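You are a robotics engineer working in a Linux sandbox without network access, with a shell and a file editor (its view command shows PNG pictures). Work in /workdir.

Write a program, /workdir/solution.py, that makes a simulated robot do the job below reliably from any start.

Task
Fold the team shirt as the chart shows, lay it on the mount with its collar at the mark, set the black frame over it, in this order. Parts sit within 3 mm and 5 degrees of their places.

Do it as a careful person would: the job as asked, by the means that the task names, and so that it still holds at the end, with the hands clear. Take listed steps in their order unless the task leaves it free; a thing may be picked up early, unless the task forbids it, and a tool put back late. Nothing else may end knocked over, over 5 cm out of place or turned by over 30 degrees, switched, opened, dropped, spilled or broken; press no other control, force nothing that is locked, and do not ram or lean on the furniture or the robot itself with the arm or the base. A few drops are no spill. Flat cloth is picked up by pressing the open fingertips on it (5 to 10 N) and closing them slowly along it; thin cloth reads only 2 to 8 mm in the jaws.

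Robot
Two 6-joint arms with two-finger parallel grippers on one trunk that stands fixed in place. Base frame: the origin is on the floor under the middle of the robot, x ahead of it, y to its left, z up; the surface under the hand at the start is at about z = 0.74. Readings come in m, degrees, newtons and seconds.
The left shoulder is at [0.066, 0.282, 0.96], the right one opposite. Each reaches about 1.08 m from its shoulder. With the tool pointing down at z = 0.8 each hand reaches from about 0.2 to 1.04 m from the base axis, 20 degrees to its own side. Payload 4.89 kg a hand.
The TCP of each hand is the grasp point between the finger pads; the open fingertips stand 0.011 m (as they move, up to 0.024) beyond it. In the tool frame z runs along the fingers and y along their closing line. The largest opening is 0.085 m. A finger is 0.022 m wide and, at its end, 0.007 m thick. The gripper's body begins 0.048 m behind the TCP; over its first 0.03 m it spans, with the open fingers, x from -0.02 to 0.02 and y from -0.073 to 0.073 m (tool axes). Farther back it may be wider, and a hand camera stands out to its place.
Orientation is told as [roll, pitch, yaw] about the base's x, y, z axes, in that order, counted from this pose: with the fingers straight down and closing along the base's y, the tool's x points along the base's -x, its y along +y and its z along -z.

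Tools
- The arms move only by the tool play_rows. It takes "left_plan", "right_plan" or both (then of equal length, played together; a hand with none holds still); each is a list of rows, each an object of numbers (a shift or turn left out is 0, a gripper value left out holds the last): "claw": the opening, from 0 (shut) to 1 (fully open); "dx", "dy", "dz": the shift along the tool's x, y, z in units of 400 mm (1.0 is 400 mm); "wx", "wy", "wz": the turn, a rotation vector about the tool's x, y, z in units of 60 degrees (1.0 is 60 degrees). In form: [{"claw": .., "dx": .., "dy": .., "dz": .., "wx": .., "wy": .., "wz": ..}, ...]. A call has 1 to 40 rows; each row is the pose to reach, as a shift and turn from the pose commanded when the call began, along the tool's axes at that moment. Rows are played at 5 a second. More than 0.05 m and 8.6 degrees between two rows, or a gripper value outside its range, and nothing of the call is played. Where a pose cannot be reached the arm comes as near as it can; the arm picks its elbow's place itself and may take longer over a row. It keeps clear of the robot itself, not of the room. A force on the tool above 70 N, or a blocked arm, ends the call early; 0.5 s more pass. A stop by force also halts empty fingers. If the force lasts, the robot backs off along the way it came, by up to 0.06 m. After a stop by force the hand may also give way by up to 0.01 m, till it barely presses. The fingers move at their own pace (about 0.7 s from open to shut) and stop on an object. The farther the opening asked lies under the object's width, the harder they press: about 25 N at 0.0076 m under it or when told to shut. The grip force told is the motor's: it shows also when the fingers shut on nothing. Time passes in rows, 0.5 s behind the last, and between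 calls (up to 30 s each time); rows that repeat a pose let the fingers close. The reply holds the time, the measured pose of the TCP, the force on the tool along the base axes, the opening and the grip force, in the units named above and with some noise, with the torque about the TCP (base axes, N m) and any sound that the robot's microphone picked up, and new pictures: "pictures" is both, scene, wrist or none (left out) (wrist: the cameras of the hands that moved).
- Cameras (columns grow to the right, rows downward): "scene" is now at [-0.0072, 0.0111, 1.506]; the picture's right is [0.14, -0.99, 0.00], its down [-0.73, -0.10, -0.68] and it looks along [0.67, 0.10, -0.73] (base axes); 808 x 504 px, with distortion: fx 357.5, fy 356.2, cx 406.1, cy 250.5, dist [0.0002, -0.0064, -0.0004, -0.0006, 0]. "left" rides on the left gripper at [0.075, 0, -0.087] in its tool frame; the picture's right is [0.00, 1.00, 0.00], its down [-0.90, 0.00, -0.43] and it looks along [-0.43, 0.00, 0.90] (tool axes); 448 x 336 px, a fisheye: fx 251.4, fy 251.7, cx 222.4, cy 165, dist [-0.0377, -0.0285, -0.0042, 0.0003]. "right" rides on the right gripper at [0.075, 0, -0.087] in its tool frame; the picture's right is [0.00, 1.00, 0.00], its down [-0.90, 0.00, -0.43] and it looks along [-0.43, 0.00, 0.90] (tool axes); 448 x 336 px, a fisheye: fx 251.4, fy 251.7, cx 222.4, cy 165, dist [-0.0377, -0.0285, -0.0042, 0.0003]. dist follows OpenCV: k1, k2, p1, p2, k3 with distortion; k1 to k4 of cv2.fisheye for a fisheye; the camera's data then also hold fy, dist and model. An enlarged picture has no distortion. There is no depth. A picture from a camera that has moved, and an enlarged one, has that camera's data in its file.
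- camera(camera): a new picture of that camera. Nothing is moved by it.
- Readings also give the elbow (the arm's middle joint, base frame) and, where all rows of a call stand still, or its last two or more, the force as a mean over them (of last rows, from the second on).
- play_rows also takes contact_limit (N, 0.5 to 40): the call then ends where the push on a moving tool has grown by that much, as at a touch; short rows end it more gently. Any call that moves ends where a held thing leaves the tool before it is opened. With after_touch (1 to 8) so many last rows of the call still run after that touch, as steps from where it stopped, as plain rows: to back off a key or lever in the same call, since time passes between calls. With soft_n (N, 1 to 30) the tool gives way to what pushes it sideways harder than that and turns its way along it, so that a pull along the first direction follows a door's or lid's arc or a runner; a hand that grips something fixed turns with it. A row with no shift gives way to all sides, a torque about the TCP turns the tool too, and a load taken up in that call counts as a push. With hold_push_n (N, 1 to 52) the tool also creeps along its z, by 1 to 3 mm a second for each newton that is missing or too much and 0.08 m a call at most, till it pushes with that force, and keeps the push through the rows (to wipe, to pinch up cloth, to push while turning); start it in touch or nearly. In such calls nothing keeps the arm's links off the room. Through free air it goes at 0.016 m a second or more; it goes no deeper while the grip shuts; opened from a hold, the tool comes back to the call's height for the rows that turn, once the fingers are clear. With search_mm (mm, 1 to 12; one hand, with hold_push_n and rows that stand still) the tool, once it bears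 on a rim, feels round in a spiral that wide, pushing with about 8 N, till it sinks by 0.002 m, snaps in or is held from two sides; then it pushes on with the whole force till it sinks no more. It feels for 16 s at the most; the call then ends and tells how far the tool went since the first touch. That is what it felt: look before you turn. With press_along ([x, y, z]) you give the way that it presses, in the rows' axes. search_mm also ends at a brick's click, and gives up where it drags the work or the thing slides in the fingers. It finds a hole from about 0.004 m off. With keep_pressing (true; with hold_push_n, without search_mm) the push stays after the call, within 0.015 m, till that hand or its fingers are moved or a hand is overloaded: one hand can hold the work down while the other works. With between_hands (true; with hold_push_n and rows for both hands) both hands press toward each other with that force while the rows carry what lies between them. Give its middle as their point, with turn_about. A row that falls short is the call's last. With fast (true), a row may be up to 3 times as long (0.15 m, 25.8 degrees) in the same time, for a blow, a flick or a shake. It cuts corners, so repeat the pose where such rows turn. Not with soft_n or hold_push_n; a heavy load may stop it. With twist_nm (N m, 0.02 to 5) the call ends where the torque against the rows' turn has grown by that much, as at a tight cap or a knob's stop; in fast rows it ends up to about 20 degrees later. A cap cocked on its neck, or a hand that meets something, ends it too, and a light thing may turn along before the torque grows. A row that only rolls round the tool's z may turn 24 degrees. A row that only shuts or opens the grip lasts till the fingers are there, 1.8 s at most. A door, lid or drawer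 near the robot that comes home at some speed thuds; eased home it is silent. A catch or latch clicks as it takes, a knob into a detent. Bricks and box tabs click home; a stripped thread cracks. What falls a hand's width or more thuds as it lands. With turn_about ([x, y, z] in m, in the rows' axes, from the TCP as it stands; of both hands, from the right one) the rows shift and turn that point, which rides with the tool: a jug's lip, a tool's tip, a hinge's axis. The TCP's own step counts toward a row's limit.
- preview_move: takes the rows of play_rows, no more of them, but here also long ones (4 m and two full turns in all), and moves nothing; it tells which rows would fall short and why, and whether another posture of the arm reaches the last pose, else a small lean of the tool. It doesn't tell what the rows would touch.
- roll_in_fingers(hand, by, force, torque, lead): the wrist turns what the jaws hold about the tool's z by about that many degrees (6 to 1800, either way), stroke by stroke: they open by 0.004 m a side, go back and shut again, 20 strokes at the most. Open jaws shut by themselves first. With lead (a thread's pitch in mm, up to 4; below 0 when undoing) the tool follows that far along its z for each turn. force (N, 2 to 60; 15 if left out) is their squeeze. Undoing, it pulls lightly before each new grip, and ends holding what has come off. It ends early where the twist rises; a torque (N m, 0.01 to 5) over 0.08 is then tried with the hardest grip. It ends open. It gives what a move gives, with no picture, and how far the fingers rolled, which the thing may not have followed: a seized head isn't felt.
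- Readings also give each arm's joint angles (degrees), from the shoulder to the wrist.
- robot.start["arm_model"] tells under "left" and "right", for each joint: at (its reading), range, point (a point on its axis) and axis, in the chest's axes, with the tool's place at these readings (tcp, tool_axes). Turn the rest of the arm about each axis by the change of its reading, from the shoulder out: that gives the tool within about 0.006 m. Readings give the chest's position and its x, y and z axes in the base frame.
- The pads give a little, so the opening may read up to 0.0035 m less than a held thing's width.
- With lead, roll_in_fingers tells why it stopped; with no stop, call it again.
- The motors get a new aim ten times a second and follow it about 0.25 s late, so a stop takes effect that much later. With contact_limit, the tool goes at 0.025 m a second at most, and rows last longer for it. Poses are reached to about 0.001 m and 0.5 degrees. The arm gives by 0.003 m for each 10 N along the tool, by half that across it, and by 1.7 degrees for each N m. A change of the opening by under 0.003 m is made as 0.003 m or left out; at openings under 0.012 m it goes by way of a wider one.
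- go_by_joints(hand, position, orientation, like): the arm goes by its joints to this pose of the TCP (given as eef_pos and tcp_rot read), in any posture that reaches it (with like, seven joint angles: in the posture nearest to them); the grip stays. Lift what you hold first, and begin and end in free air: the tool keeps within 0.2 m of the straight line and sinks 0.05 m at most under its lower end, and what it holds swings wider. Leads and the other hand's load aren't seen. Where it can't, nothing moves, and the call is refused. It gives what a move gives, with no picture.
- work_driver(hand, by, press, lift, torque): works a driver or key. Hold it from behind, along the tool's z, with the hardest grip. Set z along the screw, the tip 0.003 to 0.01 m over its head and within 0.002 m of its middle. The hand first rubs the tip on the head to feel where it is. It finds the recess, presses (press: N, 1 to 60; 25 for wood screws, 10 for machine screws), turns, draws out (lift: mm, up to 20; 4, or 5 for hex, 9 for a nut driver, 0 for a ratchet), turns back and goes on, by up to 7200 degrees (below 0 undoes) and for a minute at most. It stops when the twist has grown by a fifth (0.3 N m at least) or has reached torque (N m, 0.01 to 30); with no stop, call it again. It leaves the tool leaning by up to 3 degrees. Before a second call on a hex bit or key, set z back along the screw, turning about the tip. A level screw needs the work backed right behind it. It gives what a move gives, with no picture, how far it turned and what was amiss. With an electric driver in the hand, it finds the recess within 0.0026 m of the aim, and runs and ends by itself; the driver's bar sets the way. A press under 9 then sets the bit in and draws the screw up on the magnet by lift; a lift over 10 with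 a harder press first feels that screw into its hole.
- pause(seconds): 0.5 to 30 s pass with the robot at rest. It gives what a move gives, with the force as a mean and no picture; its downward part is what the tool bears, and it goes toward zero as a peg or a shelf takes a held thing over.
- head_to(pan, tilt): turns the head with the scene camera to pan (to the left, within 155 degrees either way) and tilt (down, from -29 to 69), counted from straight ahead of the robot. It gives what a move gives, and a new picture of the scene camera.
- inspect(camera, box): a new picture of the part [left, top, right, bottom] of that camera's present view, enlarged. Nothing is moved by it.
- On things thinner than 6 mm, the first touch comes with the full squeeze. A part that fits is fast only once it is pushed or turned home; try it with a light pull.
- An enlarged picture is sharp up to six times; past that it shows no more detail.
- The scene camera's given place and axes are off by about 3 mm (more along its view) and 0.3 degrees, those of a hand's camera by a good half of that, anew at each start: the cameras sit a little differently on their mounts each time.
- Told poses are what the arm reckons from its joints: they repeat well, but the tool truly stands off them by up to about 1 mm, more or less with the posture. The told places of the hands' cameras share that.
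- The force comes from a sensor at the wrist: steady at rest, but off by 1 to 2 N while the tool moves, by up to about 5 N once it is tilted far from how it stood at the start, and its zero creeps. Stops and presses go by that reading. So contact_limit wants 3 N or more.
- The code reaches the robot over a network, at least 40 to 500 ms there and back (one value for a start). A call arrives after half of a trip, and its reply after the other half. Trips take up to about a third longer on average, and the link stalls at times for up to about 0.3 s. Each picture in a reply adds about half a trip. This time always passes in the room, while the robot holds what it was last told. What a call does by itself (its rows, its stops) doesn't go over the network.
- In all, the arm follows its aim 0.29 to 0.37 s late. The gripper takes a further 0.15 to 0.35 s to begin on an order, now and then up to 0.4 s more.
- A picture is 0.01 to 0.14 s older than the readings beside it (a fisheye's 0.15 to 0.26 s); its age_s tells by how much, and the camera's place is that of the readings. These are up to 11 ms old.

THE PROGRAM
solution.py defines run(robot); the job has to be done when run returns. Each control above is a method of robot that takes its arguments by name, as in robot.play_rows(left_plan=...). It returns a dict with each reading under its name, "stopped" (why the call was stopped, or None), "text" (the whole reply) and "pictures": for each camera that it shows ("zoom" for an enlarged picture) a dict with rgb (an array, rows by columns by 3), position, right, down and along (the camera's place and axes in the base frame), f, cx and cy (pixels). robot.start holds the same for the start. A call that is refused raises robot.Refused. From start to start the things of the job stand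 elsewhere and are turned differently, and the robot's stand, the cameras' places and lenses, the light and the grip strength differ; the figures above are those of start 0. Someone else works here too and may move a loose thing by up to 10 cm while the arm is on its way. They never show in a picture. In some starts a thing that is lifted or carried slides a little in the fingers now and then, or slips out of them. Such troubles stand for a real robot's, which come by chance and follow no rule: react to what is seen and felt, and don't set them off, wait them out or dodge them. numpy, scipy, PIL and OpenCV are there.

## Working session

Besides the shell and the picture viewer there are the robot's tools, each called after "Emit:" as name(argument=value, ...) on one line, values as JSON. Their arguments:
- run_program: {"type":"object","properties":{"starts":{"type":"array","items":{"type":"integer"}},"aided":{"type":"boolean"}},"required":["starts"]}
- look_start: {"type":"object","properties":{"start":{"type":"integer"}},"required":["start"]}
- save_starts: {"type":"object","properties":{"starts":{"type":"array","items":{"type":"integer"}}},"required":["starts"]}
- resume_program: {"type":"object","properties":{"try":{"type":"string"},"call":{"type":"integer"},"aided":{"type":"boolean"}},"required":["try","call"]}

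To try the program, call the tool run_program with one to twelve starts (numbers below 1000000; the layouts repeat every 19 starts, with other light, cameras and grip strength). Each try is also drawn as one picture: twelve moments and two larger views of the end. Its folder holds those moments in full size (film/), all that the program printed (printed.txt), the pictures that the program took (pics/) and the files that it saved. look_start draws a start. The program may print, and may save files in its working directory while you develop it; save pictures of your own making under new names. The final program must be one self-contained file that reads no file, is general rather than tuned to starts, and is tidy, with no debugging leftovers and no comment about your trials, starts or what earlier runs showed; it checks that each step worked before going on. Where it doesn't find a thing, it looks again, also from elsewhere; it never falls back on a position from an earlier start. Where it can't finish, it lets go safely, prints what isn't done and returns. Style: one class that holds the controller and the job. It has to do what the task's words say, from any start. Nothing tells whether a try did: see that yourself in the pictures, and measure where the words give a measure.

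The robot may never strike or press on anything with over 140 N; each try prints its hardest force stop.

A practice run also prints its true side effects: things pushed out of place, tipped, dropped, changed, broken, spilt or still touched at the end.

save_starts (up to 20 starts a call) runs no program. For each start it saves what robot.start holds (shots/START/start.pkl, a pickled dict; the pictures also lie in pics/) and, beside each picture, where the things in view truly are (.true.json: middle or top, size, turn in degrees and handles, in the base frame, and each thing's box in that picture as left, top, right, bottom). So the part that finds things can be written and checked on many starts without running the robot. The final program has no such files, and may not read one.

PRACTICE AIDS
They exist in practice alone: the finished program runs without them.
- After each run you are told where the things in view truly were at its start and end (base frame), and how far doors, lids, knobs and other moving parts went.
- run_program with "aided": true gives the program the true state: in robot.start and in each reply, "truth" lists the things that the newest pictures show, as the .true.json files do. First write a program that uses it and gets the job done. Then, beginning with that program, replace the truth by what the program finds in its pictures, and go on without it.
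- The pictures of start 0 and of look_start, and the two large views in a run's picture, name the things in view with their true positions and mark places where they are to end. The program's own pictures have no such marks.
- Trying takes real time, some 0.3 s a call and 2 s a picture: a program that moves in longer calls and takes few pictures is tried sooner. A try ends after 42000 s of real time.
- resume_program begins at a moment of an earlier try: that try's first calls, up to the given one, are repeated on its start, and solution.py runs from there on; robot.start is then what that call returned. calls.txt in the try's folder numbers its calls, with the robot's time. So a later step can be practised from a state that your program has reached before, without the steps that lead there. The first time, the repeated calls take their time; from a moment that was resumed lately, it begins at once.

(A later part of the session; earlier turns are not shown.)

View /tmp/m.png

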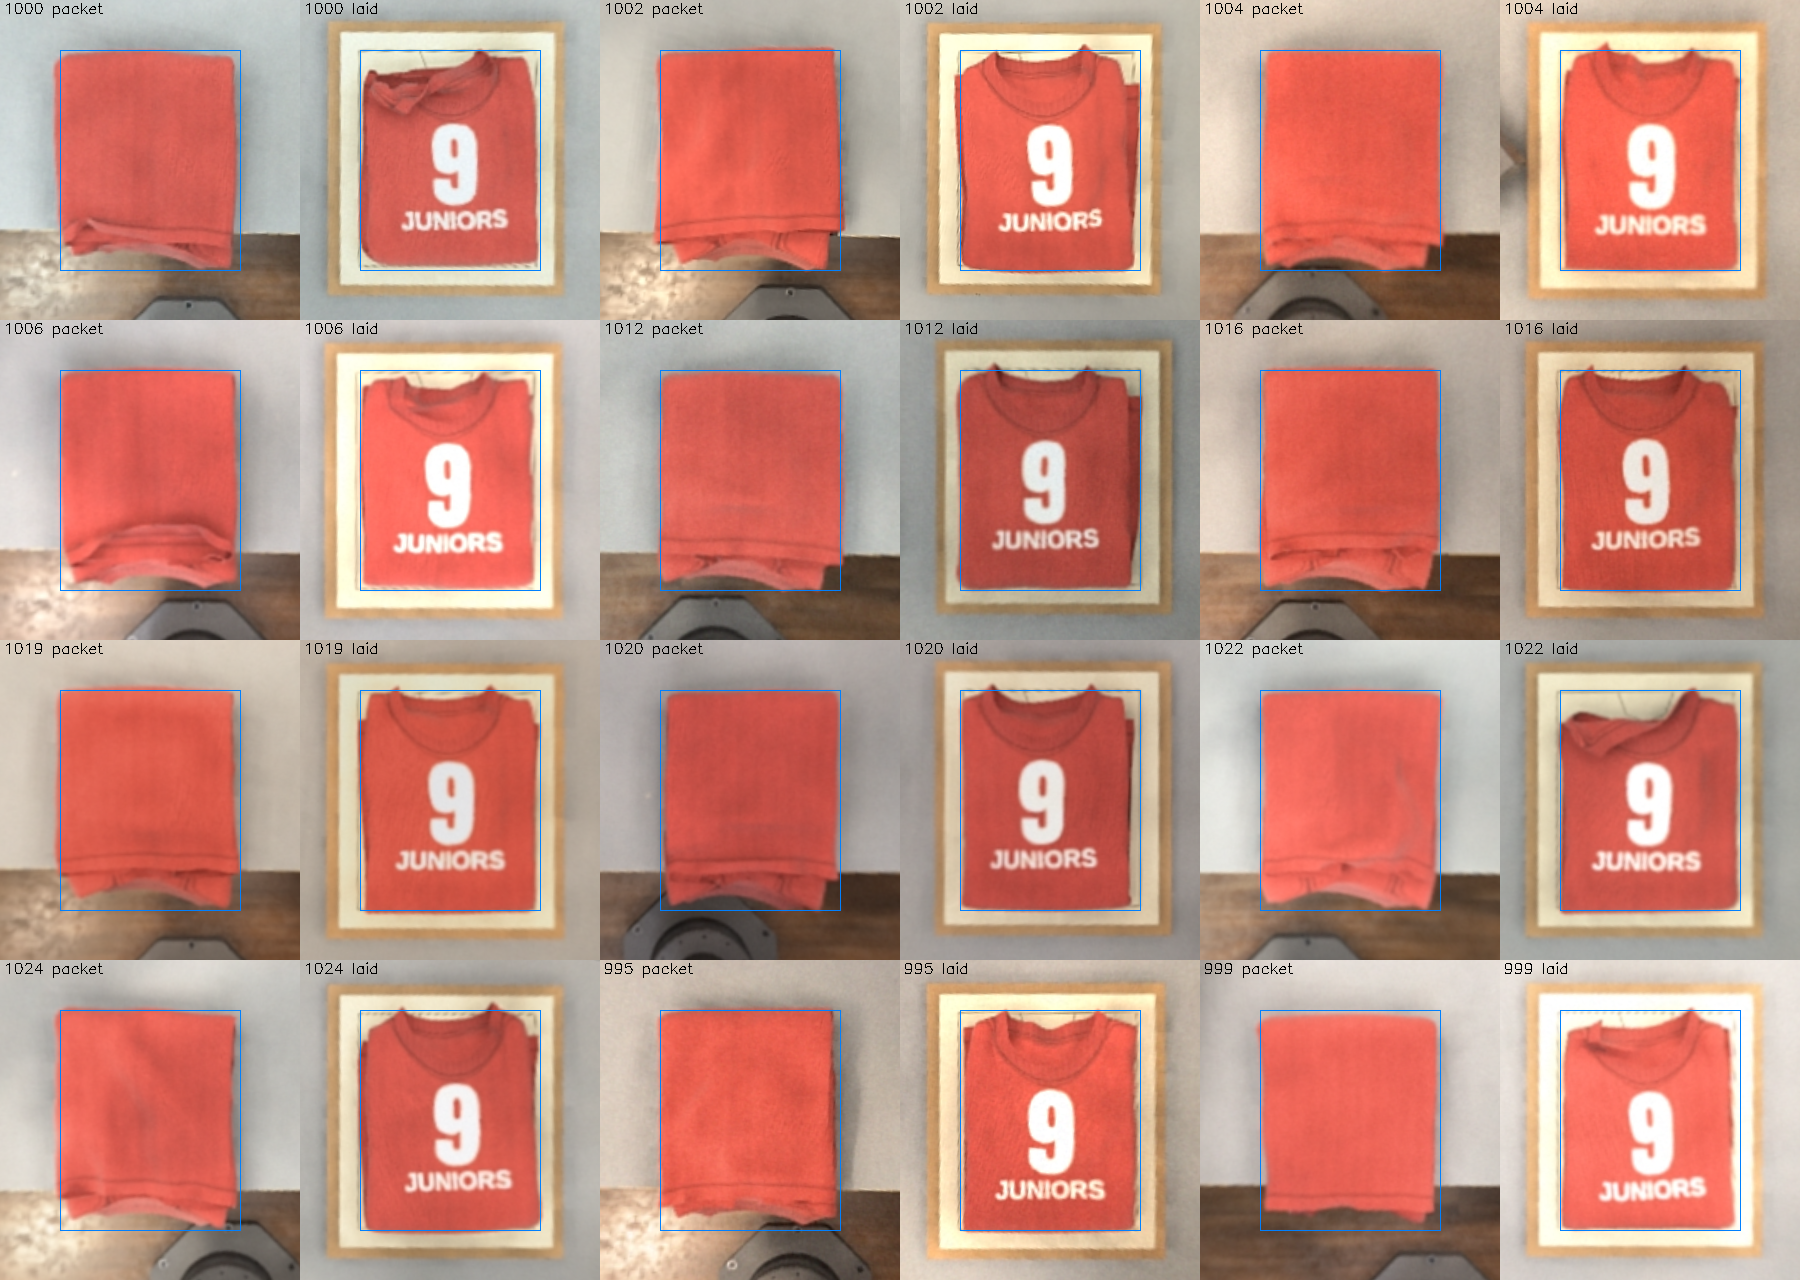

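```bash
cd /workdir && wc core.py && sed -n 1,420p core.py
```

```text
 1104  7259 59007 core.py
"""Frames a team shirt: folds it by the chart, lays it on the mount, sets the box frame over it."""

from collections import namedtuple
from contextlib import suppress
from itertools import product

import cv2
import numpy as np
from scipy.ndimage import map_coordinates
from scipy.spatial import cKDTree
from scipy.spatial.transform import Rotation

HANDS = ("left", "right")
SIDE = {"left": 1, "right": -1}
UP = np.array([0.0, 0.0, 1.0])
TOOL_DOWN = np.diag([-1.0, 1.0, -1.0])
JAW = 0.085  # largest opening
TIP = 0.024  # shut fingertips beyond the TCP
HALF_FINGER = 0.011
FULL_STRETCH = 0.808  # the most that is asked of upper arm and forearm together
PITCHES = range(-32, 53, 4)  # a negative one lowers the hand's camera
FINGER_ROW = 196  # a hand camera's picture is free of the fingers above this row
PINCH_OPENING = 0.028
PINCH_INSET = 0.011  # from the cloth's edge to the middle of the jaws
FIRST_CREASE = 0.097  # from the shirt's middle; the pinch draws it some 7 mm farther in
SECOND_CREASE = 0.183  # from the first, and likewise
BEND = 0.005  # cloth that a crease takes up
CLOTH_GIVE = 0.0015  # by which drawn cloth springs back
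HEM_CREASE = 0.19  # from the hem; the pinch and the turning over both draw more cloth over the crease
HEM_MARGIN = 0.015  # from the strip's side to the middle of the jaws
END_GRIP = 0.069  # from the middle of the folded shirt to each hand
OVERHANG = (0.046, 0.053)  # least and most of the collar over the bench's edge; the hem ends about on that edge
DROOP = 0.45  # by this share overhanging cloth is longer than it looks from above
SCOOP_TILT = 42  # any more brings the wrists onto the robot's stand

# A lower fingertip's way up under the overhang: how far behind the bench's edge, how high, and the opening.
SCOOP = [(-0.055, -0.036, JAW), (-0.014, -0.036, JAW), (-0.026, -0.014, JAW), (-0.018, 0.006, 0.06),
         (-0.005, -0.003, 0.04), (-0.004, 0.0, 0.02)]
DEEPER = [(-0.006, 0.022, 0.0), (-0.021, 0.009, 0.04)] + SCOOP[-2:]  # draws the cloth out, and reaches in again
BOTH_HALVES = 0.005  # the least opening with both shoulder and hem in the jaws

# The open end's way over the mount, which trails the fold onto it: how far past its middle, and how high over it.
LAY = [(-0.21, 0.24), (-0.21, 0.24), (-0.21, 0.18), (-0.08, 0.15), (-0.01, 0.105), (0.035, 0.048), (0.052, 0.021),
       (0.105, 0.012)]

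# Half of the flat shirt's outline: u runs from the hem to the collar, v across.
HALF_SHIRT = [(0.0, 0.1665), (0.264, 0.1675), (0.251, 0.205), (0.341, 0.260), (0.409, 0.146),
              (0.440, 0.066), (0.451, 0.055), (0.442, 0.042), (0.436, 0.015)]
SHIRT = np.array(HALF_SHIRT + [(u, -v) for u, v in reversed(HALF_SHIRT)])
HALF_BODY = 0.1665
NECK = 0.436
FOLDED = (0.22, 0.18)  # length and width by the chart
LEEWAY = 0.015  # that the chart gives to each

# A box: its size, the heights of its foot and top over the bench, the colour channel that shows
# it best, and whether it is brighter (1) or darker (-1) than what lies round it.
Box = namedtuple("Box", "name length width foot top channel shade")
BOARD = Box("mount", 0.264, 0.224, 0.008, 0.016, 2, 1)
FRAME = Box("frame", 0.292, 0.252, 0.0, 0.08, 0, -1)
WALL = 0.0125
RIMS = {BOARD: Box("mount's base", FRAME.length, FRAME.width, 0.0, BOARD.foot, 2, -1),
        FRAME: Box("frame's opening", FRAME.length - 2 * WALL, FRAME.width - 2 * WALL, FRAME.top, FRAME.top, 0, -1)}
RESTS = {BOARD: [0.0], FRAME: [0.0, BOARD.foot]}  # the heights over the bench at which each may stand
GRIP_HEIGHT = 0.067  # of the fingertips on the frame's wall, just over its glass
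CARRY_LIFT = 0.072

# A spot on the cloth's edge, the heading off the cloth there, and its place on that edge (see edge_spot).
Edge = namedtuple("Edge", "spot outward corner")


# ---------------------------------------------------------------- plane geometry
# A place is (x, y, heading in degrees) in the base frame.

def way(degrees):
    return np.array([np.cos(np.radians(degrees)), np.sin(np.radians(degrees)), 0.0])


def heading(vector):
    return np.degrees(np.arctan2(vector[1], vector[0]))


def wrap(degrees, period=360.0):
    return (degrees + period / 2) % period - period / 2


def to_base(place, points):
    axes = np.array([way(place[2])[:2], way(place[2] + 90)[:2]])
    return np.asarray(place[:2]) + np.asarray(points, float) @ axes


def to_local(place, points):
    axes = np.array([way(place[2])[:2], way(place[2] + 90)[:2]])
    return (np.asarray(points, float)[..., :2] - np.asarray(place[:2])) @ axes.T


def along_outline(corners, step=0.002):
    """Evenly spaced points on a closed polygon, and the normal at each."""
    points, normals = [], []
    for a, b in zip(corners, np.roll(corners, -1, 0)):
        length = np.linalg.norm(b - a)
        count = max(1, int(length / step))
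        points.append(a + (b - a) * np.arange(count)[:, None] / count)
        normals.append(np.tile([-(b - a)[1] / length, (b - a)[0] / length], (count, 1)))
    return np.vstack(points), np.vstack(normals)


def fit_outline(corners, points, place, keep=None):
    """Moves a polygon onto seen edge points. Gives its place and the share of it that was matched."""
    model, normals = along_outline(corners)
    if keep is not None:
        model, normals = model[keep(model)], normals[keep(model)]
    place = np.array(place, float)
    tree = cKDTree(points)
    for scale in np.geomspace(0.04, 0.003, 25):
        distance, nearest = tree.query(to_base(place, model))
        miss = np.sum((to_local(place, points[nearest]) - model) * normals, 1)
        weight = 1 / (1 + (distance / scale) ** 2)
        rows = np.c_[normals, normals[:, 1] * model[:, 0] - normals[:, 0] * model[:, 1]]
        step = np.linalg.lstsq(rows * weight[:, None], miss * weight, rcond=None)[0]
        place = np.r_[to_base(place, step[:2]), place[2] + np.degrees(step[2])]
    return place, np.mean(distance < 0.006)


def corners_of(box):
    return np.array([(1, 1), (1, -1), (-1, -1), (-1, 1)]) * (box.length / 2, box.width / 2)


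def fit_box(outline, near_heading):
    """The place, length and width of the box round an outline that heads as the outline's two sides do."""
    turn = min(near_heading + np.arange(-30, 31), key=lambda turn: np.ptp(to_local((0, 0, turn), outline), axis=0).prod())
    local = to_local((0, 0, turn), outline)
    u, v = (local - (local.min(0) + local.max(0)) / 2).T
    sides = [(np.abs(u) < 0.65 * u.max()) & (side * v > 0) for side in (1, -1)]
    turn += np.degrees(np.mean([np.polyfit(u[side], v[side], 1)[0] for side in sides]))
    local = to_local((0, 0, turn), outline)
    return np.r_[to_base((0, 0, turn), (local.min(0) + local.max(0)) / 2), turn], np.ptp(local, axis=0)


def fit_line(x, y, tolerance):
    """Slope and offset of the line that most of the points lie on, and their share."""
    best = np.ones(len(x), bool)
    most = 0
    picks = np.linspace(0, len(x) - 1, 14).astype(int)
    for i in picks:
        for j in picks[picks > i]:
            if abs(x[j] - x[i]) > 1e-3:
                near = np.abs(y[i] + (y[j] - y[i]) / (x[j] - x[i]) * (x - x[i]) - y) < tolerance
                if near.sum() > most:
                    best, most = near, near.sum()
    slope, offset = np.polyfit(x[best], y[best], 1)
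    return slope, offset, best.mean()


# ---------------------------------------------------------------- pictures

def project(picture, points):
    """Pixel coordinates of points in the base frame."""
    rays = np.asarray(points, float) - picture["position"]
    depth = np.maximum(rays @ picture["along"], 1e-3)
    x, y = rays @ picture["right"] / depth, rays @ picture["down"] / depth
    r2 = x * x + y * y
    if picture.get("model") == "fisheye":
        k, radius = picture["dist"], np.sqrt(r2) + 1e-9
        angle = np.arctan(radius)
        gain = angle * np.polyval([k[3], k[2], k[1], k[0], 1.0], angle ** 2) / radius
        x, y = x * gain, y * gain
    elif "dist" in picture:
        k1, k2, p1, p2, k3 = picture["dist"]
        gain = np.polyval([k3, k2, k1, 1.0], np.minimum(r2, 3.0))
        x, y = (x * gain + 2 * p1 * x * y + p2 * (r2 + 2 * x * x),
                y * gain + 2 * p2 * x * y + p1 * (r2 + 2 * y * y))
    return np.stack([picture["cx"] + picture["f"] * x, picture["cy"] + picture.get("fy", picture["f"]) * y], -1)


def top_view(picture, place, u_range, v_range, z, step=0.001):
    """The picture redrawn on a level plane (rows along u, columns along v), and each cell's (u, v)."""
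    cells = np.stack(np.meshgrid(np.arange(*u_range, step), np.arange(*v_range, step), indexing="ij"), -1)
    pixels = project(picture, np.dstack([to_base(place, cells), np.full(cells.shape[:2], z)])).astype(np.float32)
    return cv2.remap(picture["rgb"], pixels[..., 0], pixels[..., 1], cv2.INTER_LINEAR), cells


def is_red(rgb):
    """Where a picture shows the shirt's colour at half its strength or more, however pale the light makes it."""
    r, g, b = np.moveaxis(cv2.GaussianBlur(rgb, (3, 3), 0).astype(np.float32), -1, 0)
    redness = np.where((r > 45) & (g - b < 0.24 * (r - b)), (r - g) / np.maximum(r, 1), 0)
    return redness > 0.55 * np.median(np.r_[redness[redness > 0.3], 0.6])


def largest_blob(mask):
    """The largest patch of a mask with its holes filled, and the cells on its edge."""
    mask = cv2.morphologyEx(mask.astype(np.uint8), cv2.MORPH_OPEN, np.ones((3, 3), np.uint8))
    contours = cv2.findContours(mask, cv2.RETR_EXTERNAL, cv2.CHAIN_APPROX_NONE)[0]
    filled = np.zeros_like(mask)
    if not contours:
        return filled > 0, np.zeros((0, 2), int)
    edge = max(contours, key=cv2.contourArea)
    cv2.drawContours(filled, [edge], -1, 1, cv2.FILLED)
    return filled > 0, edge[:, 0, ::-1]


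def cloth_outline(picture, z, step=0.0015):
    """Edge points and area of the red cloth on the bench, in the base frame."""
    view, cells = top_view(picture, (0, 0, 0), (0.3, 1.25), (-0.85, 0.75), z, step)
    blob, edge = largest_blob(is_red(view))
    return cells[edge[:, 0], edge[:, 1]], blob.sum() * step ** 2


def fit_shirt(outline, headings, last=None):
    """The place of the shirt's body, whatever its sleeves do, and the share of it that was matched."""
    def body(points):
        return (points[:, 0] < 0.22) | (np.abs(points[:, 1]) < 0.14)

    guesses = [np.r_[outline.mean(0) - 0.235 * way(turn)[:2], turn] for turn in headings] + [last] * (last is not None)
    return max((fit_outline(SHIRT, outline, guess, body) for guess in guesses), key=lambda fit: fit[1])


def red_share(picture, place, u_range, z):
    """The share of a band along a place's heading that has the shirt's colour."""
    return np.mean(is_red(top_view(picture, place, u_range, (-0.04, 0.04), z)[0]))


def shows_print(picture, place, neck, z):
    """Whether the chest's print shows below the neck, which lies so far ahead of a place."""
    return red_share(picture, place, (neck - 0.17, neck - 0.07), z) < 0.92


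def find_bench_edge(picture, near, z):
    """The bench's front edge before the point near, as a place that heads away from the robot."""
    view, cells = top_view(picture, (near[0], near[1], 0), (-0.45, 0.1), (-0.3, 0.3), z, 0.002)
    view = cv2.GaussianBlur(view, (3, 3), 0).astype(np.float32)
    warmth = (view[..., 0] - view[..., 2]) / (view.max(-1) + 1)
    lit = view.max(-1) > 50
    grey = np.median(warmth[-130:][(lit & ~is_red(view.astype(np.uint8)))[-130:]])
    top = lit & (np.abs(warmth - grey) < 0.12)
    wood = lit & (warmth > grey + 0.15) & (view[..., 1] - view[..., 2] > 0.3 * (view[..., 0] - view[..., 2]))
    runs = np.cumsum(top, 0)[::-1]
    woods = np.cumsum(wood, 0)[::-1]
    score = (runs[:-12] - runs[6:-6]) + (woods[6:-6] - woods[12:])
    rows = len(top) - 7 - np.argmax(score >= np.maximum(score.max(0) - 1, 9), 0)
    seen = score.max(0) >= 9
    if seen.sum() < 40:
        return None
    points = cells[rows[seen], np.nonzero(seen)[0]]
    slope, offset, share = fit_line(points[:, 1], points[:, 0], 0.004)
    return np.array([near[0] + offset, near[1], -np.degrees(np.arctan(slope))]) if share > 0.4 else None


def shade_at(picture, points, channel):
    """Log brightness at points in the base frame; NaN where the picture doesn't show them."""
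    image = np.log(cv2.GaussianBlur(picture["rgb"][..., channel].astype(np.float32), (3, 3), 0) + 10)
    if picture.get("model") == "fisheye":
        image = image[:FINGER_ROW]
    pixels = project(picture, points)
    return map_coordinates(image, [pixels[..., 1], pixels[..., 0]], order=1, cval=np.nan)


def refine_bench_edge(picture, edge, z):
    """The bench's edge close to a place on it, as a hand camera shows it on both sides of the folded shirt."""
    cells = np.moveaxis(np.mgrid[-0.03:0.03:0.0005, 0.11:0.14:0.002], 0, -1)
    points = to_base(edge, [cells, cells * (1, -1)])
    shades = shade_at(picture, np.insert(points, 2, z, -1), 2)
    rises = np.nan_to_num(shades[:, 8:] - shades[:, :-8]).mean((0, 2))
    if rises.max() < 0.1:
        raise RuntimeError("the bench's edge is not under the hand's camera")
    return np.r_[to_base(edge, (cells[rises.argmax() + 5, 0, 0], 0)), edge[2]]


def silhouette(picture, box, centres, turn, z, step):
    """Points on a box's outline as a camera sees it, for each of its centres, and the outward normals."""
    points, normals = (to_base((0, 0, turn), part) for part in along_outline(corners_of(box), step))
    normals *= np.sign(np.sum(points * normals, 1))[:, None]
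    points = np.asarray(centres)[..., None, :] + points
    far = np.sum((points - picture["position"][:2]) * normals, -1) > 0
    return np.concatenate([points, z + np.where(far, box.top, box.foot)[..., None]], -1), np.c_[normals, 0 * normals[:, 0]]


def search_box(picture, outlines, centres, turns, z, gap):
    """Of all these centres and headings, the place where a box's outlines show best."""
    best = (-np.inf, None)
    for turn in turns:
        scores = np.zeros(len(centres))
        for box in outlines:
            points, normals = silhouette(picture, box, centres, turn, z, 0.03)
            inside, outside = shade_at(picture, [points - gap * normals, points + gap * normals], box.channel)
            scores += np.nan_to_num(np.clip(box.shade * (inside - outside), -0.1, 0.3)).mean(1)
        best = max(best, (scores.max(), np.r_[centres[scores.argmax()], turn]), key=lambda found: found[0])
    return best[1]


def refine_box(picture, box, place, z):
    """Fits a box's outline to the edges near a place. Gives its place, and the matched share of each side in view."""
    centres = place[:2] + np.mgrid[-0.03:0.031:0.003, -0.03:0.031:0.003].reshape(2, -1).T
    outlines = [box, RIMS[box]] if picture.get("model") == "fisheye" else [box]
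    place = search_box(picture, outlines, centres, place[2] + np.arange(-6, 6.1, 1.5), z, 0.004)
    for reach in (0.007, 0.005):
        points, normals = silhouette(picture, box, place[:2], place[2], z, 0.002)
        offsets = np.arange(-reach, reach, 0.0002)[:, None, None]
        shades = np.exp(np.stack([shade_at(picture, points + offsets * normals, channel) for channel in range(3)], -1))
        falls = np.nan_to_num(box.shade * (shades[:-16] - shades[16:]) / shades.mean(0)).max(-1)
        edges = (points + offsets[falls.argmax(0) + 8, 0] * normals)[:, :2]
        sharp = falls.max(0) > 0.04
        if sharp.sum() < 50:
            return place, [0.0]
        place = fit_outline(corners_of(box), edges[sharp], place)[0]
    matched = sharp & (np.abs((np.abs(to_local(place, edges)) - corners_of(box)[0]).max(1)) < 0.004)
    sides = [np.isfinite(shades).all((0, 2)) & (normals @ way(place[2] + turn) > 0.7) for turn in range(0, 360, 90)]
    return place, [matched[side].mean() for side in sides if side.sum() > 12]


def box_from_above(pictures, box, near, z):
    """A box's place by two pictures, and the matched share of its worst side; 0 if the pictures disagree."""
    places, shares = zip(*(refine_box(picture, box, near, z) for picture in pictures))
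    return np.mean(places, 0), np.concatenate(shares).min() * (np.linalg.norm((places[0] - places[1])[:2]) < 0.02)


def seen_outline(picture, near, z, radius=0.06):
    """Points on the cloth's edge round a spot, as a hand camera shows them past its fingers."""
    place = (near[0], near[1], 0)
    view, cells = top_view(picture, place, (-radius, radius), (-radius, radius), z)
    points = to_base(place, cells)
    pixels = project(picture, np.dstack([points, np.full(cells.shape[:2], z)]))
    clear = np.all((pixels > 4) & (pixels < (picture["rgb"].shape[1] - 4, FINGER_ROW)), -1)
    clear = cv2.erode(np.pad(clear[1:-1, 1:-1], 1).astype(np.uint8), np.ones((5, 5), np.uint8)) > 0
    edge = largest_blob(is_red(view))[1]
    edge = edge[clear[edge[:, 0], edge[:, 1]]]
    return points[edge[:, 0], edge[:, 1]]


def merged_outline(pictures, near, z):
    """The cloth's outlines in several pictures from above, laid on their common middle."""
    outlines = [seen_outline(picture, near, z, 0.3) for picture in pictures]
    if min(map(len, outlines)) < 300:
        raise RuntimeError("the shirt is not under the hand's camera")
    middle = np.mean([outline.mean(0) for outline in outlines], 0)
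    return np.vstack([outline - outline.mean(0) + middle for outline in outlines])


def edge_spot(outline, near, outward, corner):
    """The point of an edge to pinch, close to near; outward heads off the cloth.

    corner is None for the edge straight ahead, 0 for its outermost peak, or the signed distance
    to keep from the corner that lies to the left (+) or right (-) of that heading.
    """
    place = (near[0], near[1], outward)
    local = to_local(place, outline)
    local = local[np.hypot(*local.T) < 0.045]
    if len(local) < 12:
        raise RuntimeError("the cloth's edge is not where it was seen")
    ahead, across = local.T
    if corner is None:
        shift = 0.0
    elif corner == 0:
        shift = across[ahead > ahead.max() - 0.004].mean()
    else:
        sign = np.sign(corner)
        shift = sign * (sign * across[ahead > ahead.max() - 0.025]).max() - corner
    band = np.abs(across - shift) < 0.005
    if not band.any() or np.hypot(np.percentile(ahead[band], 80), shift) > 0.038:
        raise RuntimeError("the cloth's edge is not where it was seen")
    return to_base(place, (np.percentile(ahead[band], 80), shift))


# ---------------------------------------------------------------- arm geometry
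# A pose is (x, y, z, roll, pitch, yaw) of the TCP.

def axes_of(pose):
    return Rotation.from_euler("xyz", pose[3:], degrees=True).as_matrix() @ TOOL_DOWN


def pose_at(point, angles, first=None):
    """The pose that puts the lowest edge of the shut fingertips at a point; or the edge that was lowest at first."""
    lean = axes_of(np.r_[point, angles if first is None else first])[2, 0]
    return np.r_[point - axes_of(np.r_[point, angles]) @ (-HALF_FINGER * np.clip(4 * lean, -1, 1), 0, TIP), angles]


def hinged(yaw, tilt, pitch):
    """The angles of a leaning tool that is tilted about the level line across its jaws."""
    return Rotation.from_euler("ZXY", (yaw, tilt, pitch), degrees=True).as_euler("xyz", degrees=True)


def tip_rise(opening):
    """How far the fingertips draw back as the jaws open."""
    return 0.013 * (opening / JAW) ** 2.4


def shifted(pose, shift):
    return pose + np.r_[shift, 0, 0, 0]


def arm_state(hand, pose):
    """The arm at a pose: how far it is stretched, the heading of its plane, and its wrist's roll."""
    across, _, along = axes_of(pose).T
    wrist = pose[:3] - 0.242 * along - arm_base(hand)
    swing = heading(wrist) + SIDE[hand] * np.degrees(np.arcsin(min(1, 0.134 / np.hypot(*wrist[:2]))))
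    link = np.cross(along, way(swing + 90))
    link /= np.linalg.norm(link)
    end = wrist - 0.1 * link
    roll = np.degrees(np.arctan2(np.cross(link, across) @ along, -link @ across))
    return np.hypot(end @ way(swing), end[2]), swing, roll


def arm_base(hand):
    return np.array([0.06, 0.42 * SIDE[hand], 0.96])


def unwound(hand, pose):
    """The pose with its yaw counted so that the wrist gets there within its range."""
    _, swing, roll = arm_state(hand, pose)
    return np.r_[pose[:5], swing + roll + wrap(pose[5] - swing - roll)]


def can_follow(hand, poses):
    """Whether the arm reaches all the poses, one after another, without its wrist running into its stop."""
    last = None
    for pose in poses:
        stretch, _, roll = arm_state(hand, pose)
        if stretch > FULL_STRETCH or abs(roll) > 171 or last is not None and abs(roll - last) > 180:
            return False
        last = roll
    return True
```

```bash
cd /workdir && sed -n 420,800p core.py
```

```text
    return True


def leaning(hand, points, yaws, least=0, tilts=0):
    """Poses through the points at these yaws and tilts that lean about the jaws' closing line as the reach asks,
    and by least at least. None if nothing reaches."""
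    for skew in (0, -8, 8):
        turns = np.broadcast_to(yaws, len(points)) + skew
        first, last = ([p for p in PITCHES if p <= -least and can_follow(hand, [pose_at(points[i], (0, p, turns[i]))])]
                       for i in (0, -1))
        for ends in sorted(product(first, last), key=sum, reverse=True):
            angles = [hinged(*now) for now in np.broadcast(turns, tilts, np.linspace(*ends, len(points)))]
            poses = [pose_at(point, now, angles[0]) for point, now in zip(points, angles)]
            if can_follow(hand, poses):
                return poses
    return None


def holding(hand, points, yaws):
    """Poses through the points at these yaws, all with the same lean, the least that reaches; or None."""
    for pitch, half_turn in product(sorted(PITCHES, key=abs)[:-3], (0, 180)):
        poses = [pose_at(point, (0, pitch, yaw + half_turn)) for point, yaw in zip(points, yaws)]
        if can_follow(hand, poses):
            return poses
    return None


def within_reach(hand, pose):
    """The pose, drawn back toward the shoulder as far as the arm needs."""
    while arm_state(hand, pose)[0] > FULL_STRETCH:
        pose = shifted(pose, -0.005 * way(heading(pose[:3] - arm_base(hand))))
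    return pose


def arch(start, end, height, count):
    """Points along a flat arch from start to end."""
    angles = np.linspace(0, np.pi, count)[:, None]
    return start + (end - start) * (1 - np.cos(angles)) / 2 + UP * height * np.sin(angles)


class ShirtFramer:
    """The controller of both arms, and the job."""

    def __init__(self, robot):
        self.robot = robot
        self.troubles = (RuntimeError, ValueError, robot.Refused)
        self.now = dict(robot.start)
        self.table = 0.74
        self.scene = None
        self.above = []
        self.bench = None
        self.edge = None
        self.fold_inset = None
        self.shirt = None
        self.size = None
        self.mount = None
        self.mount_home = None

    # ------------------------------------------------------------ moving

    def call(self, control, **arguments):
        reply = getattr(self.robot, control)(**arguments)
        self.now.update(reply)
        return reply

    def pose(self, hand):
        return unwound(hand, np.r_[self.now[hand + "_eef_pos"], self.now[hand + "_tcp_rot"]])

    def width(self, hand):
        return self.now[hand + "_gripper_width"]

    def row(self, hand, pose, opening):
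        here = self.pose(hand)
        back = axes_of(here).T
        turn = Rotation.from_matrix(back @ axes_of(pose)).as_rotvec(degrees=True)
        row = dict(zip(("dx", "dy", "dz", "wx", "wy", "wz"), np.r_[back @ (pose - here)[:3] / 0.4, turn / 60].tolist()))
        return row if opening is None else dict(row, claw=float(opening / JAW))

    def move(self, paths, opening=None, step=0.045, pictures="none", **options):
        """Takes hands through their lists of poses, in step. Tells whether they got to the end."""
        corners = np.array([[self.pose(hand)] + [unwound(hand, pose) for pose in path] for hand, path in paths.items()])
        poses = []
        for start, end in zip(corners.swapaxes(0, 1)[:-1], corners.swapaxes(0, 1)[1:]):
            count = np.ceil(max(np.linalg.norm((end - start)[:, :3], axis=1).max() / step,
                                np.linalg.norm((end - start)[:, 3:], axis=1).max() / 7.0, 1))
            poses += [start + (end - start) * (i + 1) / count for i in range(int(count))]
        for first in range(0, len(poses), 40):
            part = poses[first:first + 40]
            plans = {hand + "_plan": [self.row(hand, pose[i], opening) for pose in part] for i, hand in enumerate(paths)}
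            reply = self.call("play_rows", **plans, **options, pictures=pictures if first + 40 >= len(poses) else "none")
            if reply["stopped"] or any(np.linalg.norm((self.pose(hand) - part[-1][i])[:3]) > 0.008
                                       for i, hand in enumerate(paths)):
                return False
        return True

    def travel(self, goals, opening=None, **options):
        """Goes up clear of the things on the bench, across, and down to the goals."""
        paths = {}
        for hand, goal in goals.items():
            here = self.pose(hand)
            clear = self.table + (0.15 if np.linalg.norm((goal - here)[:2]) > 0.03 else 0.0)
            paths[hand] = [within_reach(hand, shifted(pose, UP * max(0, clear - pose[2]))) for pose in (here, goal)] + [goal]
        if not self.move(paths, opening, **options):
            raise RuntimeError("an arm did not get to its place")

    def grip(self, hands, openings, **options):
        plans = {hand + "_plan": [{"claw": float(opening / JAW)} for opening in openings] for hand in hands}
        return self.call("play_rows", **plans, **options)

    def park(self, yaws):
        """Takes hands out of the head camera's view of the bench."""
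        self.travel({hand: np.array([0.4, 0.56 * SIDE[hand], self.table + 0.32, 0, 0, yaw]) for hand, yaw in yaws.items()})

    def point(self, place, u, v, height=0.0):
        return np.r_[to_base(place, (u, v)), self.table + height]

    # ------------------------------------------------------------ looking

    def views(self):
        """Pictures of the bench from the head, each from another side, with both arms out of the way."""
        self.park(dict.fromkeys(HANDS, 0))
        for pan in (0, 20, -20):
            self.scene = self.call("head_to", pan=pan, tilt=45)["pictures"]["scene"]
            yield self.scene

    def zoom(self, points):
        pixels = project(self.scene, points)
        low = np.maximum(pixels.min(0), 0)
        high = np.minimum(pixels.max(0), np.array(self.scene["rgb"].shape[1::-1]) - 1)
        return self.call("inspect", camera="scene", box=[int(x) for x in np.r_[low, high]])["pictures"]["zoom"]

    def look_at_cloth(self, height=0.003):
        """The outline of the shirt, seen from the head."""
        for picture in self.views():
            outline, area = cloth_outline(picture, self.table + height)
            if area > 0.02:
                low, high = outline.min(0) - 0.05, outline.max(0) + 0.05
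                picture = self.zoom([(x, y, self.table) for x in (low[0], high[0]) for y in (low[1], high[1])])
                return cloth_outline(picture, self.table + height)[0]
        raise RuntimeError("the shirt is not to be seen")

    def look_for(self, box):
        """The place of the mount or the frame, seen from the head. It heads along its length."""
        centres = to_base(self.bench, np.mgrid[0.05:0.5:0.012, -0.7:0.75:0.012].reshape(2, -1).T)
        turns = self.bench[2] + (np.arange(-90, 90, 5) if box is FRAME else np.arange(-40, 41, 5))
        for picture in self.views():
            place = search_box(picture, [box], centres, turns, self.table, 0.008)
            place, shares = refine_box(picture, box, place, self.table)
            if sum(shares) > 1.6:
                return place
        raise RuntimeError(f"the {box.name} is not to be seen")

    def overhead(self, spot, height):
        """Two pictures from above a spot, from opposite sides so that the camera's own errors cancel."""
        hand, other = HANDS if spot[1] > 0.2 else HANDS[::-1]
        self.park({other: 0})
        self.above = []
        for yaw in sorted((-90, 90), key=lambda yaw: abs(yaw - self.pose(hand)[5])):
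            self.travel({hand: within_reach(hand, np.r_[spot[:2], self.table + height + 0.28, 0, 0, yaw])}, JAW)
            self.above.append(self.grip([hand], [JAW], pictures="wrist")["pictures"][hand])
        return self.above

    def locate(self, box, last=None):
        """A box's exact place. The search begins where it last lay, if that is known."""
        for guess in (last, None):
            guess = self.look_for(box) if guess is None else guess
            pictures = self.overhead(guess, box.top)
            fits = [box_from_above(pictures, box, guess, self.table + rest) for rest in RESTS[box]]
            place, share = max(fits, key=lambda fit: fit[1])
            if share > 0.3:
                return place
        raise RuntimeError(f"the {box.name} is not where the head sees it")

    def survey(self, height):
        """The exact outline of the partly or wholly folded shirt."""
        middle = self.look_at_cloth(height).mean(0)
        return merged_outline(self.overhead(middle, height), middle, self.table + height)

    # ------------------------------------------------------------ handling cloth

    def pinch(self, edges, poses, height=0.002, opening=PINCH_OPENING, inset=PINCH_INSET):
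        """Pinches the cloth at its edges, near the poses planned for that.

        Gives how far each edge truly lay from its spot, or nothing if a hand got no hold.
        """
        yaws = {hand: pose[5] for hand, pose in poses.items()}
        self.park(yaws)
        try:
            self.travel({hand: within_reach(hand, pose_at(np.r_[edge.spot, self.table + 0.055], poses[hand][3:]))
                         for hand, edge in edges.items()}, opening)
            pictures = self.grip(edges, [opening], pictures="wrist")["pictures"]
            shifts, paths = {}, {}
            for hand, edge in edges.items():
                spot = edge_spot(seen_outline(pictures[hand], edge.spot, self.table + height), *edge)
                shifts[hand] = np.r_[spot - edge.spot, 0]
                middle = np.r_[spot, self.table + height] - inset * way(edge.outward)
                paths[hand] = [pose_at(middle + UP * lift, poses[hand][3:]) for lift in (0.03, 0.006)]
            if self.move(paths):
                self.press_and_shut(list(edges), opening)
                if self.holds(edges):
                    return shifts
            self.let_go(edges)
        except RuntimeError as trouble:
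            print(f"No hold on the cloth: {trouble}.")
        self.park(yaws)
        return {}

    def press_and_shut(self, hands, opening):
        """Presses the open fingertips down and shuts them; together, if the hands lean alike."""
        down = {hand: axes_of(self.pose(hand)).T @ -UP for hand in hands}
        alike = abs(down[hands[0]][0] - down[hands[-1]][0]) < 0.16
        for group in [hands] if alike else [[hand] for hand in hands]:
            self.grip(group, [opening] * 5 + [0], hold_push_n=7, press_along=np.mean([down[hand] for hand in group], 0).tolist())

    def holds(self, hands):
        return all(0.0008 < self.width(hand) < 0.02 for hand in hands)

    def let_go(self, hands, sweep=0 * UP, opening=PINCH_OPENING):
        """Opens the fingers, and strokes the pinched ends flat on the way out."""
        self.grip(hands, [opening])
        self.move({hand: [within_reach(hand, shifted(self.pose(hand), sweep + lift * UP)) for lift in (0, 0.04)]
                   for hand in hands}, step=0.02)

    def set_down(self):
        """Lowers whatever the hands still hold onto the bench, and lets go of it."""
        hands = [hand for hand in HANDS if self.holds([hand])]
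        if not hands:
            return
        poses = {hand: self.pose(hand) for hand in hands}
        if min(to_local(self.bench, pose)[0] for pose in poses.values()) < -0.02:
            self.move({hand: [within_reach(hand, shifted(pose, 0.4 * way(self.bench[2])))] for hand, pose in poses.items()})
        drop = min(self.pose(hand)[2] for hand in hands) - self.table - TIP - 0.01
        self.move({hand: [shifted(self.pose(hand), -max(drop, 0) * UP)] for hand in hands}, contact_limit=6)
        self.let_go(hands, opening=0.045)

    def fold_course(self, hand, edge, crease, heights, camera, count=9, lean=0, tilt=0):
        """The poses that carry an edge over a crease, a place that heads toward it; None if out of reach.

        heights are those of the edge, the arch and the landing. The hand's camera goes toward camera.
        At the top of the arch the wrist is tilted aside by tilt.
        """
        u, v = to_local(crease, edge.spot - PINCH_INSET * way(edge.outward)[:2])
        points = arch(self.point(crease, u, v, heights[0]), self.point(crease, BEND - u, v, heights[2]), heights[1], count)
        share = np.linspace(0, 1, count)
        yaws = camera + 180 + wrap(edge.outward + 90 - camera, 180) - 2 * wrap(edge.outward - crease[2]) * share
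        return leaning(hand, points, yaws, lean, tilt * np.sin(np.pi * share))

    def take(self, edges, courses, **options):
        """Pinches edges at the start of their courses. Gives the courses moved to where the edges lay."""
        shifts = self.pinch(edges, {hand: courses[hand][0] for hand in edges}, **options)
        return {hand: [within_reach(hand, shifted(pose, shift)) for pose in courses[hand][1:]] for hand, shift in shifts.items()}

    def carry(self, paths, **options):
        if not (paths and self.move(paths, 0.0, **options) and self.holds(paths)):
            raise RuntimeError("the hands have no hold")

    def slide(self, spots, place, goal, height):
        """Presses open fingertips on spots (u, v, turn) of the cloth, and draws it from its place to a goal."""
        paths = {hand: holding(hand, [self.point(at, u, v, height - tip_rise(0.08)) for at in (place, goal)],
                               [at[2] + turn for at in (place, goal)]) for hand, (u, v, turn) in spots.items()}
        if not all(paths.values()):
            raise RuntimeError("the cloth lies out of reach")
        self.travel({hand: shifted(path[0], 0.02 * UP) for hand, path in paths.items()}, 0.08)
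        for hand, path in paths.items():
            self.move({hand: [shifted(path[0], -0.012 * UP)]}, step=0.01, contact_limit=3)
        gain = 1 + CLOTH_GIVE / max(CLOTH_GIVE, *(np.linalg.norm((end - start)[:2]) for start, end in paths.values()))
        self.move({hand: [self.pose(hand), self.pose(hand) + gain * (path[1] - path[0])] for hand, path in paths.items()},
                  step=0.012, hold_push_n=4)
        self.move({hand: [within_reach(hand, shifted(self.pose(hand), 0.06 * UP))] for hand in spots})

    # ------------------------------------------------------------ handling the mount and the frame

    def push_mount(self, goal):
        """Pushes the mount to a place on its left, with both open fingertips against its base."""
        u, v = to_local(self.mount, goal)
        touch = -np.array([u / v, 1]) * (FRAME.width / 2 + HALF_FINGER)
        course = [(self.mount, 0.01, 0.03), (self.mount, 0.01, 0.0025), (goal, 0, 0.0025), (goal, 0.01, 0.03)]
        poses = [pose_at(self.point(at, touch[0], touch[1] - gap, height - tip_rise(0.08)), (0, 0, at[2] + 90))
                 for at, gap, height in course]
        self.travel({"right": poses[0]}, 0.08)
        if self.move({"right": poses[1:2]}, step=0.01, contact_limit=5) and self.move({"right": poses[2:]}, step=0.015):
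            self.mount = goal

    def clasp(self, poses):
        """Shuts hands on the frame's walls at these poses, or higher where the frame stands higher."""
        self.travel({hand: within_reach(hand, shifted(pose, 0.045 * UP)) for hand, pose in poses.items()}, 0.045)
        for hand, pose in poses.items():
            if not self.move({hand: [pose]}, step=0.015, contact_limit=5):
                self.move({hand: [shifted(self.pose(hand), 0.004 * UP)]})
        self.grip(poses, [0.0, 0.0])
        if any(abs(self.width(hand) - WALL) > 0.005 for hand in poses):
            self.unclasp(poses)
            raise RuntimeError("the hands missed the frame's walls")

    def unclasp(self, hands):
        self.grip(hands, [0.045, 0.045])
        self.move({hand: [within_reach(hand, shifted(self.pose(hand), 0.05 * UP))] for hand in hands})

    def drag_frame(self, hand, frame, shifts, rest=0.0):
        """Draws the frame along by the wall that lies ahead, so that it doesn't turn.

        On the mount it is held by the wall behind instead, which would else ride up on the board.
        """
        half = corners_of(FRAME)[0] - WALL / 2
        ahead = to_local((0, 0, frame[2]), shifts[0]) / half * (-1 if rest else 1)
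        wall = np.argmax(np.abs(ahead))
        spot = np.clip(ahead / abs(ahead[wall]), -0.7, 0.7)
        spot[wall] = np.sign(ahead[wall])
        points = [self.point(frame, *spot * half, GRIP_HEIGHT + rest) + np.r_[shift, 0] for shift in [(0, 0), *shifts]]
        poses = holding(hand, points, [wrap(frame[2] + 90 * (1 - wall), 180)] * len(points))
        if poses is None:
            raise RuntimeError("the frame stands out of reach")
        self.park({other: 0 for other in HANDS if other != hand})
        self.clasp({hand: poses[0]})
        self.move({hand: poses[1:]}, step=0.02)
        self.unclasp([hand])

    def frame_courses(self, stations):
        """The poses of both hands on opposite walls of the frame as it passes the stations
        (x, y, heading, lift), with the grips that need the least lean. None if out of reach."""
        end, flank = corners_of(FRAME)[0] - WALL / 2
        choices = []
        for u, v, turn in ((-end, 0.06, 90), (-end, 0.085, 90), (-0.105, flank, 0), (-0.05, flank, 0)):
            courses = {hand: holding(hand, [self.point(at, side * u, side * v, GRIP_HEIGHT + at[3]) for at in stations],
                                     [at[2] + turn for at in stations]) for hand, side in SIDE.items()}
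            if all(courses.values()):
                choices.append(courses)
        return min(choices, key=lambda courses: sum(course[0][4] ** 2 for course in courses.values()), default=None)

    def plan_carry(self, frame, goal, rest):
        """Both hands' courses that lift the frame, carry it to a goal and set it down at the height rest."""
        frame = np.r_[frame[:2], goal[2] - 60 + wrap(frame[2] - goal[2] + 60, 180)]
        return self.frame_courses([np.r_[frame, 0], *np.linspace(np.r_[frame, CARRY_LIFT], np.r_[goal, CARRY_LIFT], 16),
                                   np.r_[goal, rest + 0.025], np.r_[goal, rest]])

    def carry_frame(self, courses):
        """Carries the frame along its courses. If it lands high, it is circled about till it sinks."""
        if courses is None:
            raise RuntimeError("the frame's way is out of reach")
        self.clasp({hand: course[0] for hand, course in courses.items()})
        self.carry({hand: course[1:-1] for hand, course in courses.items()}, step=0.03)
        for radius in (0.003, 0.005, None):
            self.move({hand: [np.r_[self.pose(hand)[:2], course[-1][2] - 0.001, course[-1][3:]]]
                       for hand, course in courses.items()}, step=0.002, contact_limit=4)
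            high = np.mean([self.pose(hand)[2] - course[-1][2] for hand, course in courses.items()])
            if radius is None or not 0.002 < high < 0.011 or not self.holds(HANDS):
                break
            circle = [radius * way(turn) for turn in range(0, 361, 45)] + [0 * UP]
            self.move({hand: [shifted(self.pose(hand), shift - 0.001 * UP) for shift in circle] for hand in HANDS}, step=0.002)
        self.unclasp(HANDS)

    def frame_is_down(self, frame):
        """Feels over two opposite corners whether a wall rides on the mount's board."""
        for side in (1, -1):
            corner = side * (corners_of(FRAME)[0] - WALL / 2)
            poses = holding("right", [self.point(frame, *corner, BOARD.foot + FRAME.top + gap) for gap in (0.025, 0.003)], (0, 0))
            if poses is None:
                raise RuntimeError("the frame stands out of reach")
            self.travel({"right": poses[0]}, 0.0)
            if not self.move({"right": poses[1:] * 2}, step=0.004, contact_limit=3):
                return False
        return True

    # ------------------------------------------------------------ the job
    # Each step looks first. It gives True if it finds its work done; else it acts, and is called again.

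    def find_room(self):
        """Sets the bench's origin on its edge, before the free room between the mount and the frame.

        A frame that stands where both arms have to work is drawn a little aside.
        """
        middle = self.look_at_cloth().mean(0)
        edges = (find_bench_edge(picture, middle, self.table) for picture in self.views())
        self.bench = next((edge for edge in edges if edge is not None), None)
        if self.bench is None:
            raise RuntimeError("the bench's edge is not to be seen")
        right = to_local(self.bench, to_base(self.look_for(BOARD), corners_of(FRAME)))[:, 1].max() + 0.28
        frame = self.look_for(FRAME)
        u, v = to_local(self.bench, to_base(frame, along_outline(corners_of(FRAME))[0])).T
        left = np.min(v - np.interp(u, (0.2, 0.3), (0.31, 0.28)))
        wish = -to_base(self.bench, (0.4, 0))[1]
```

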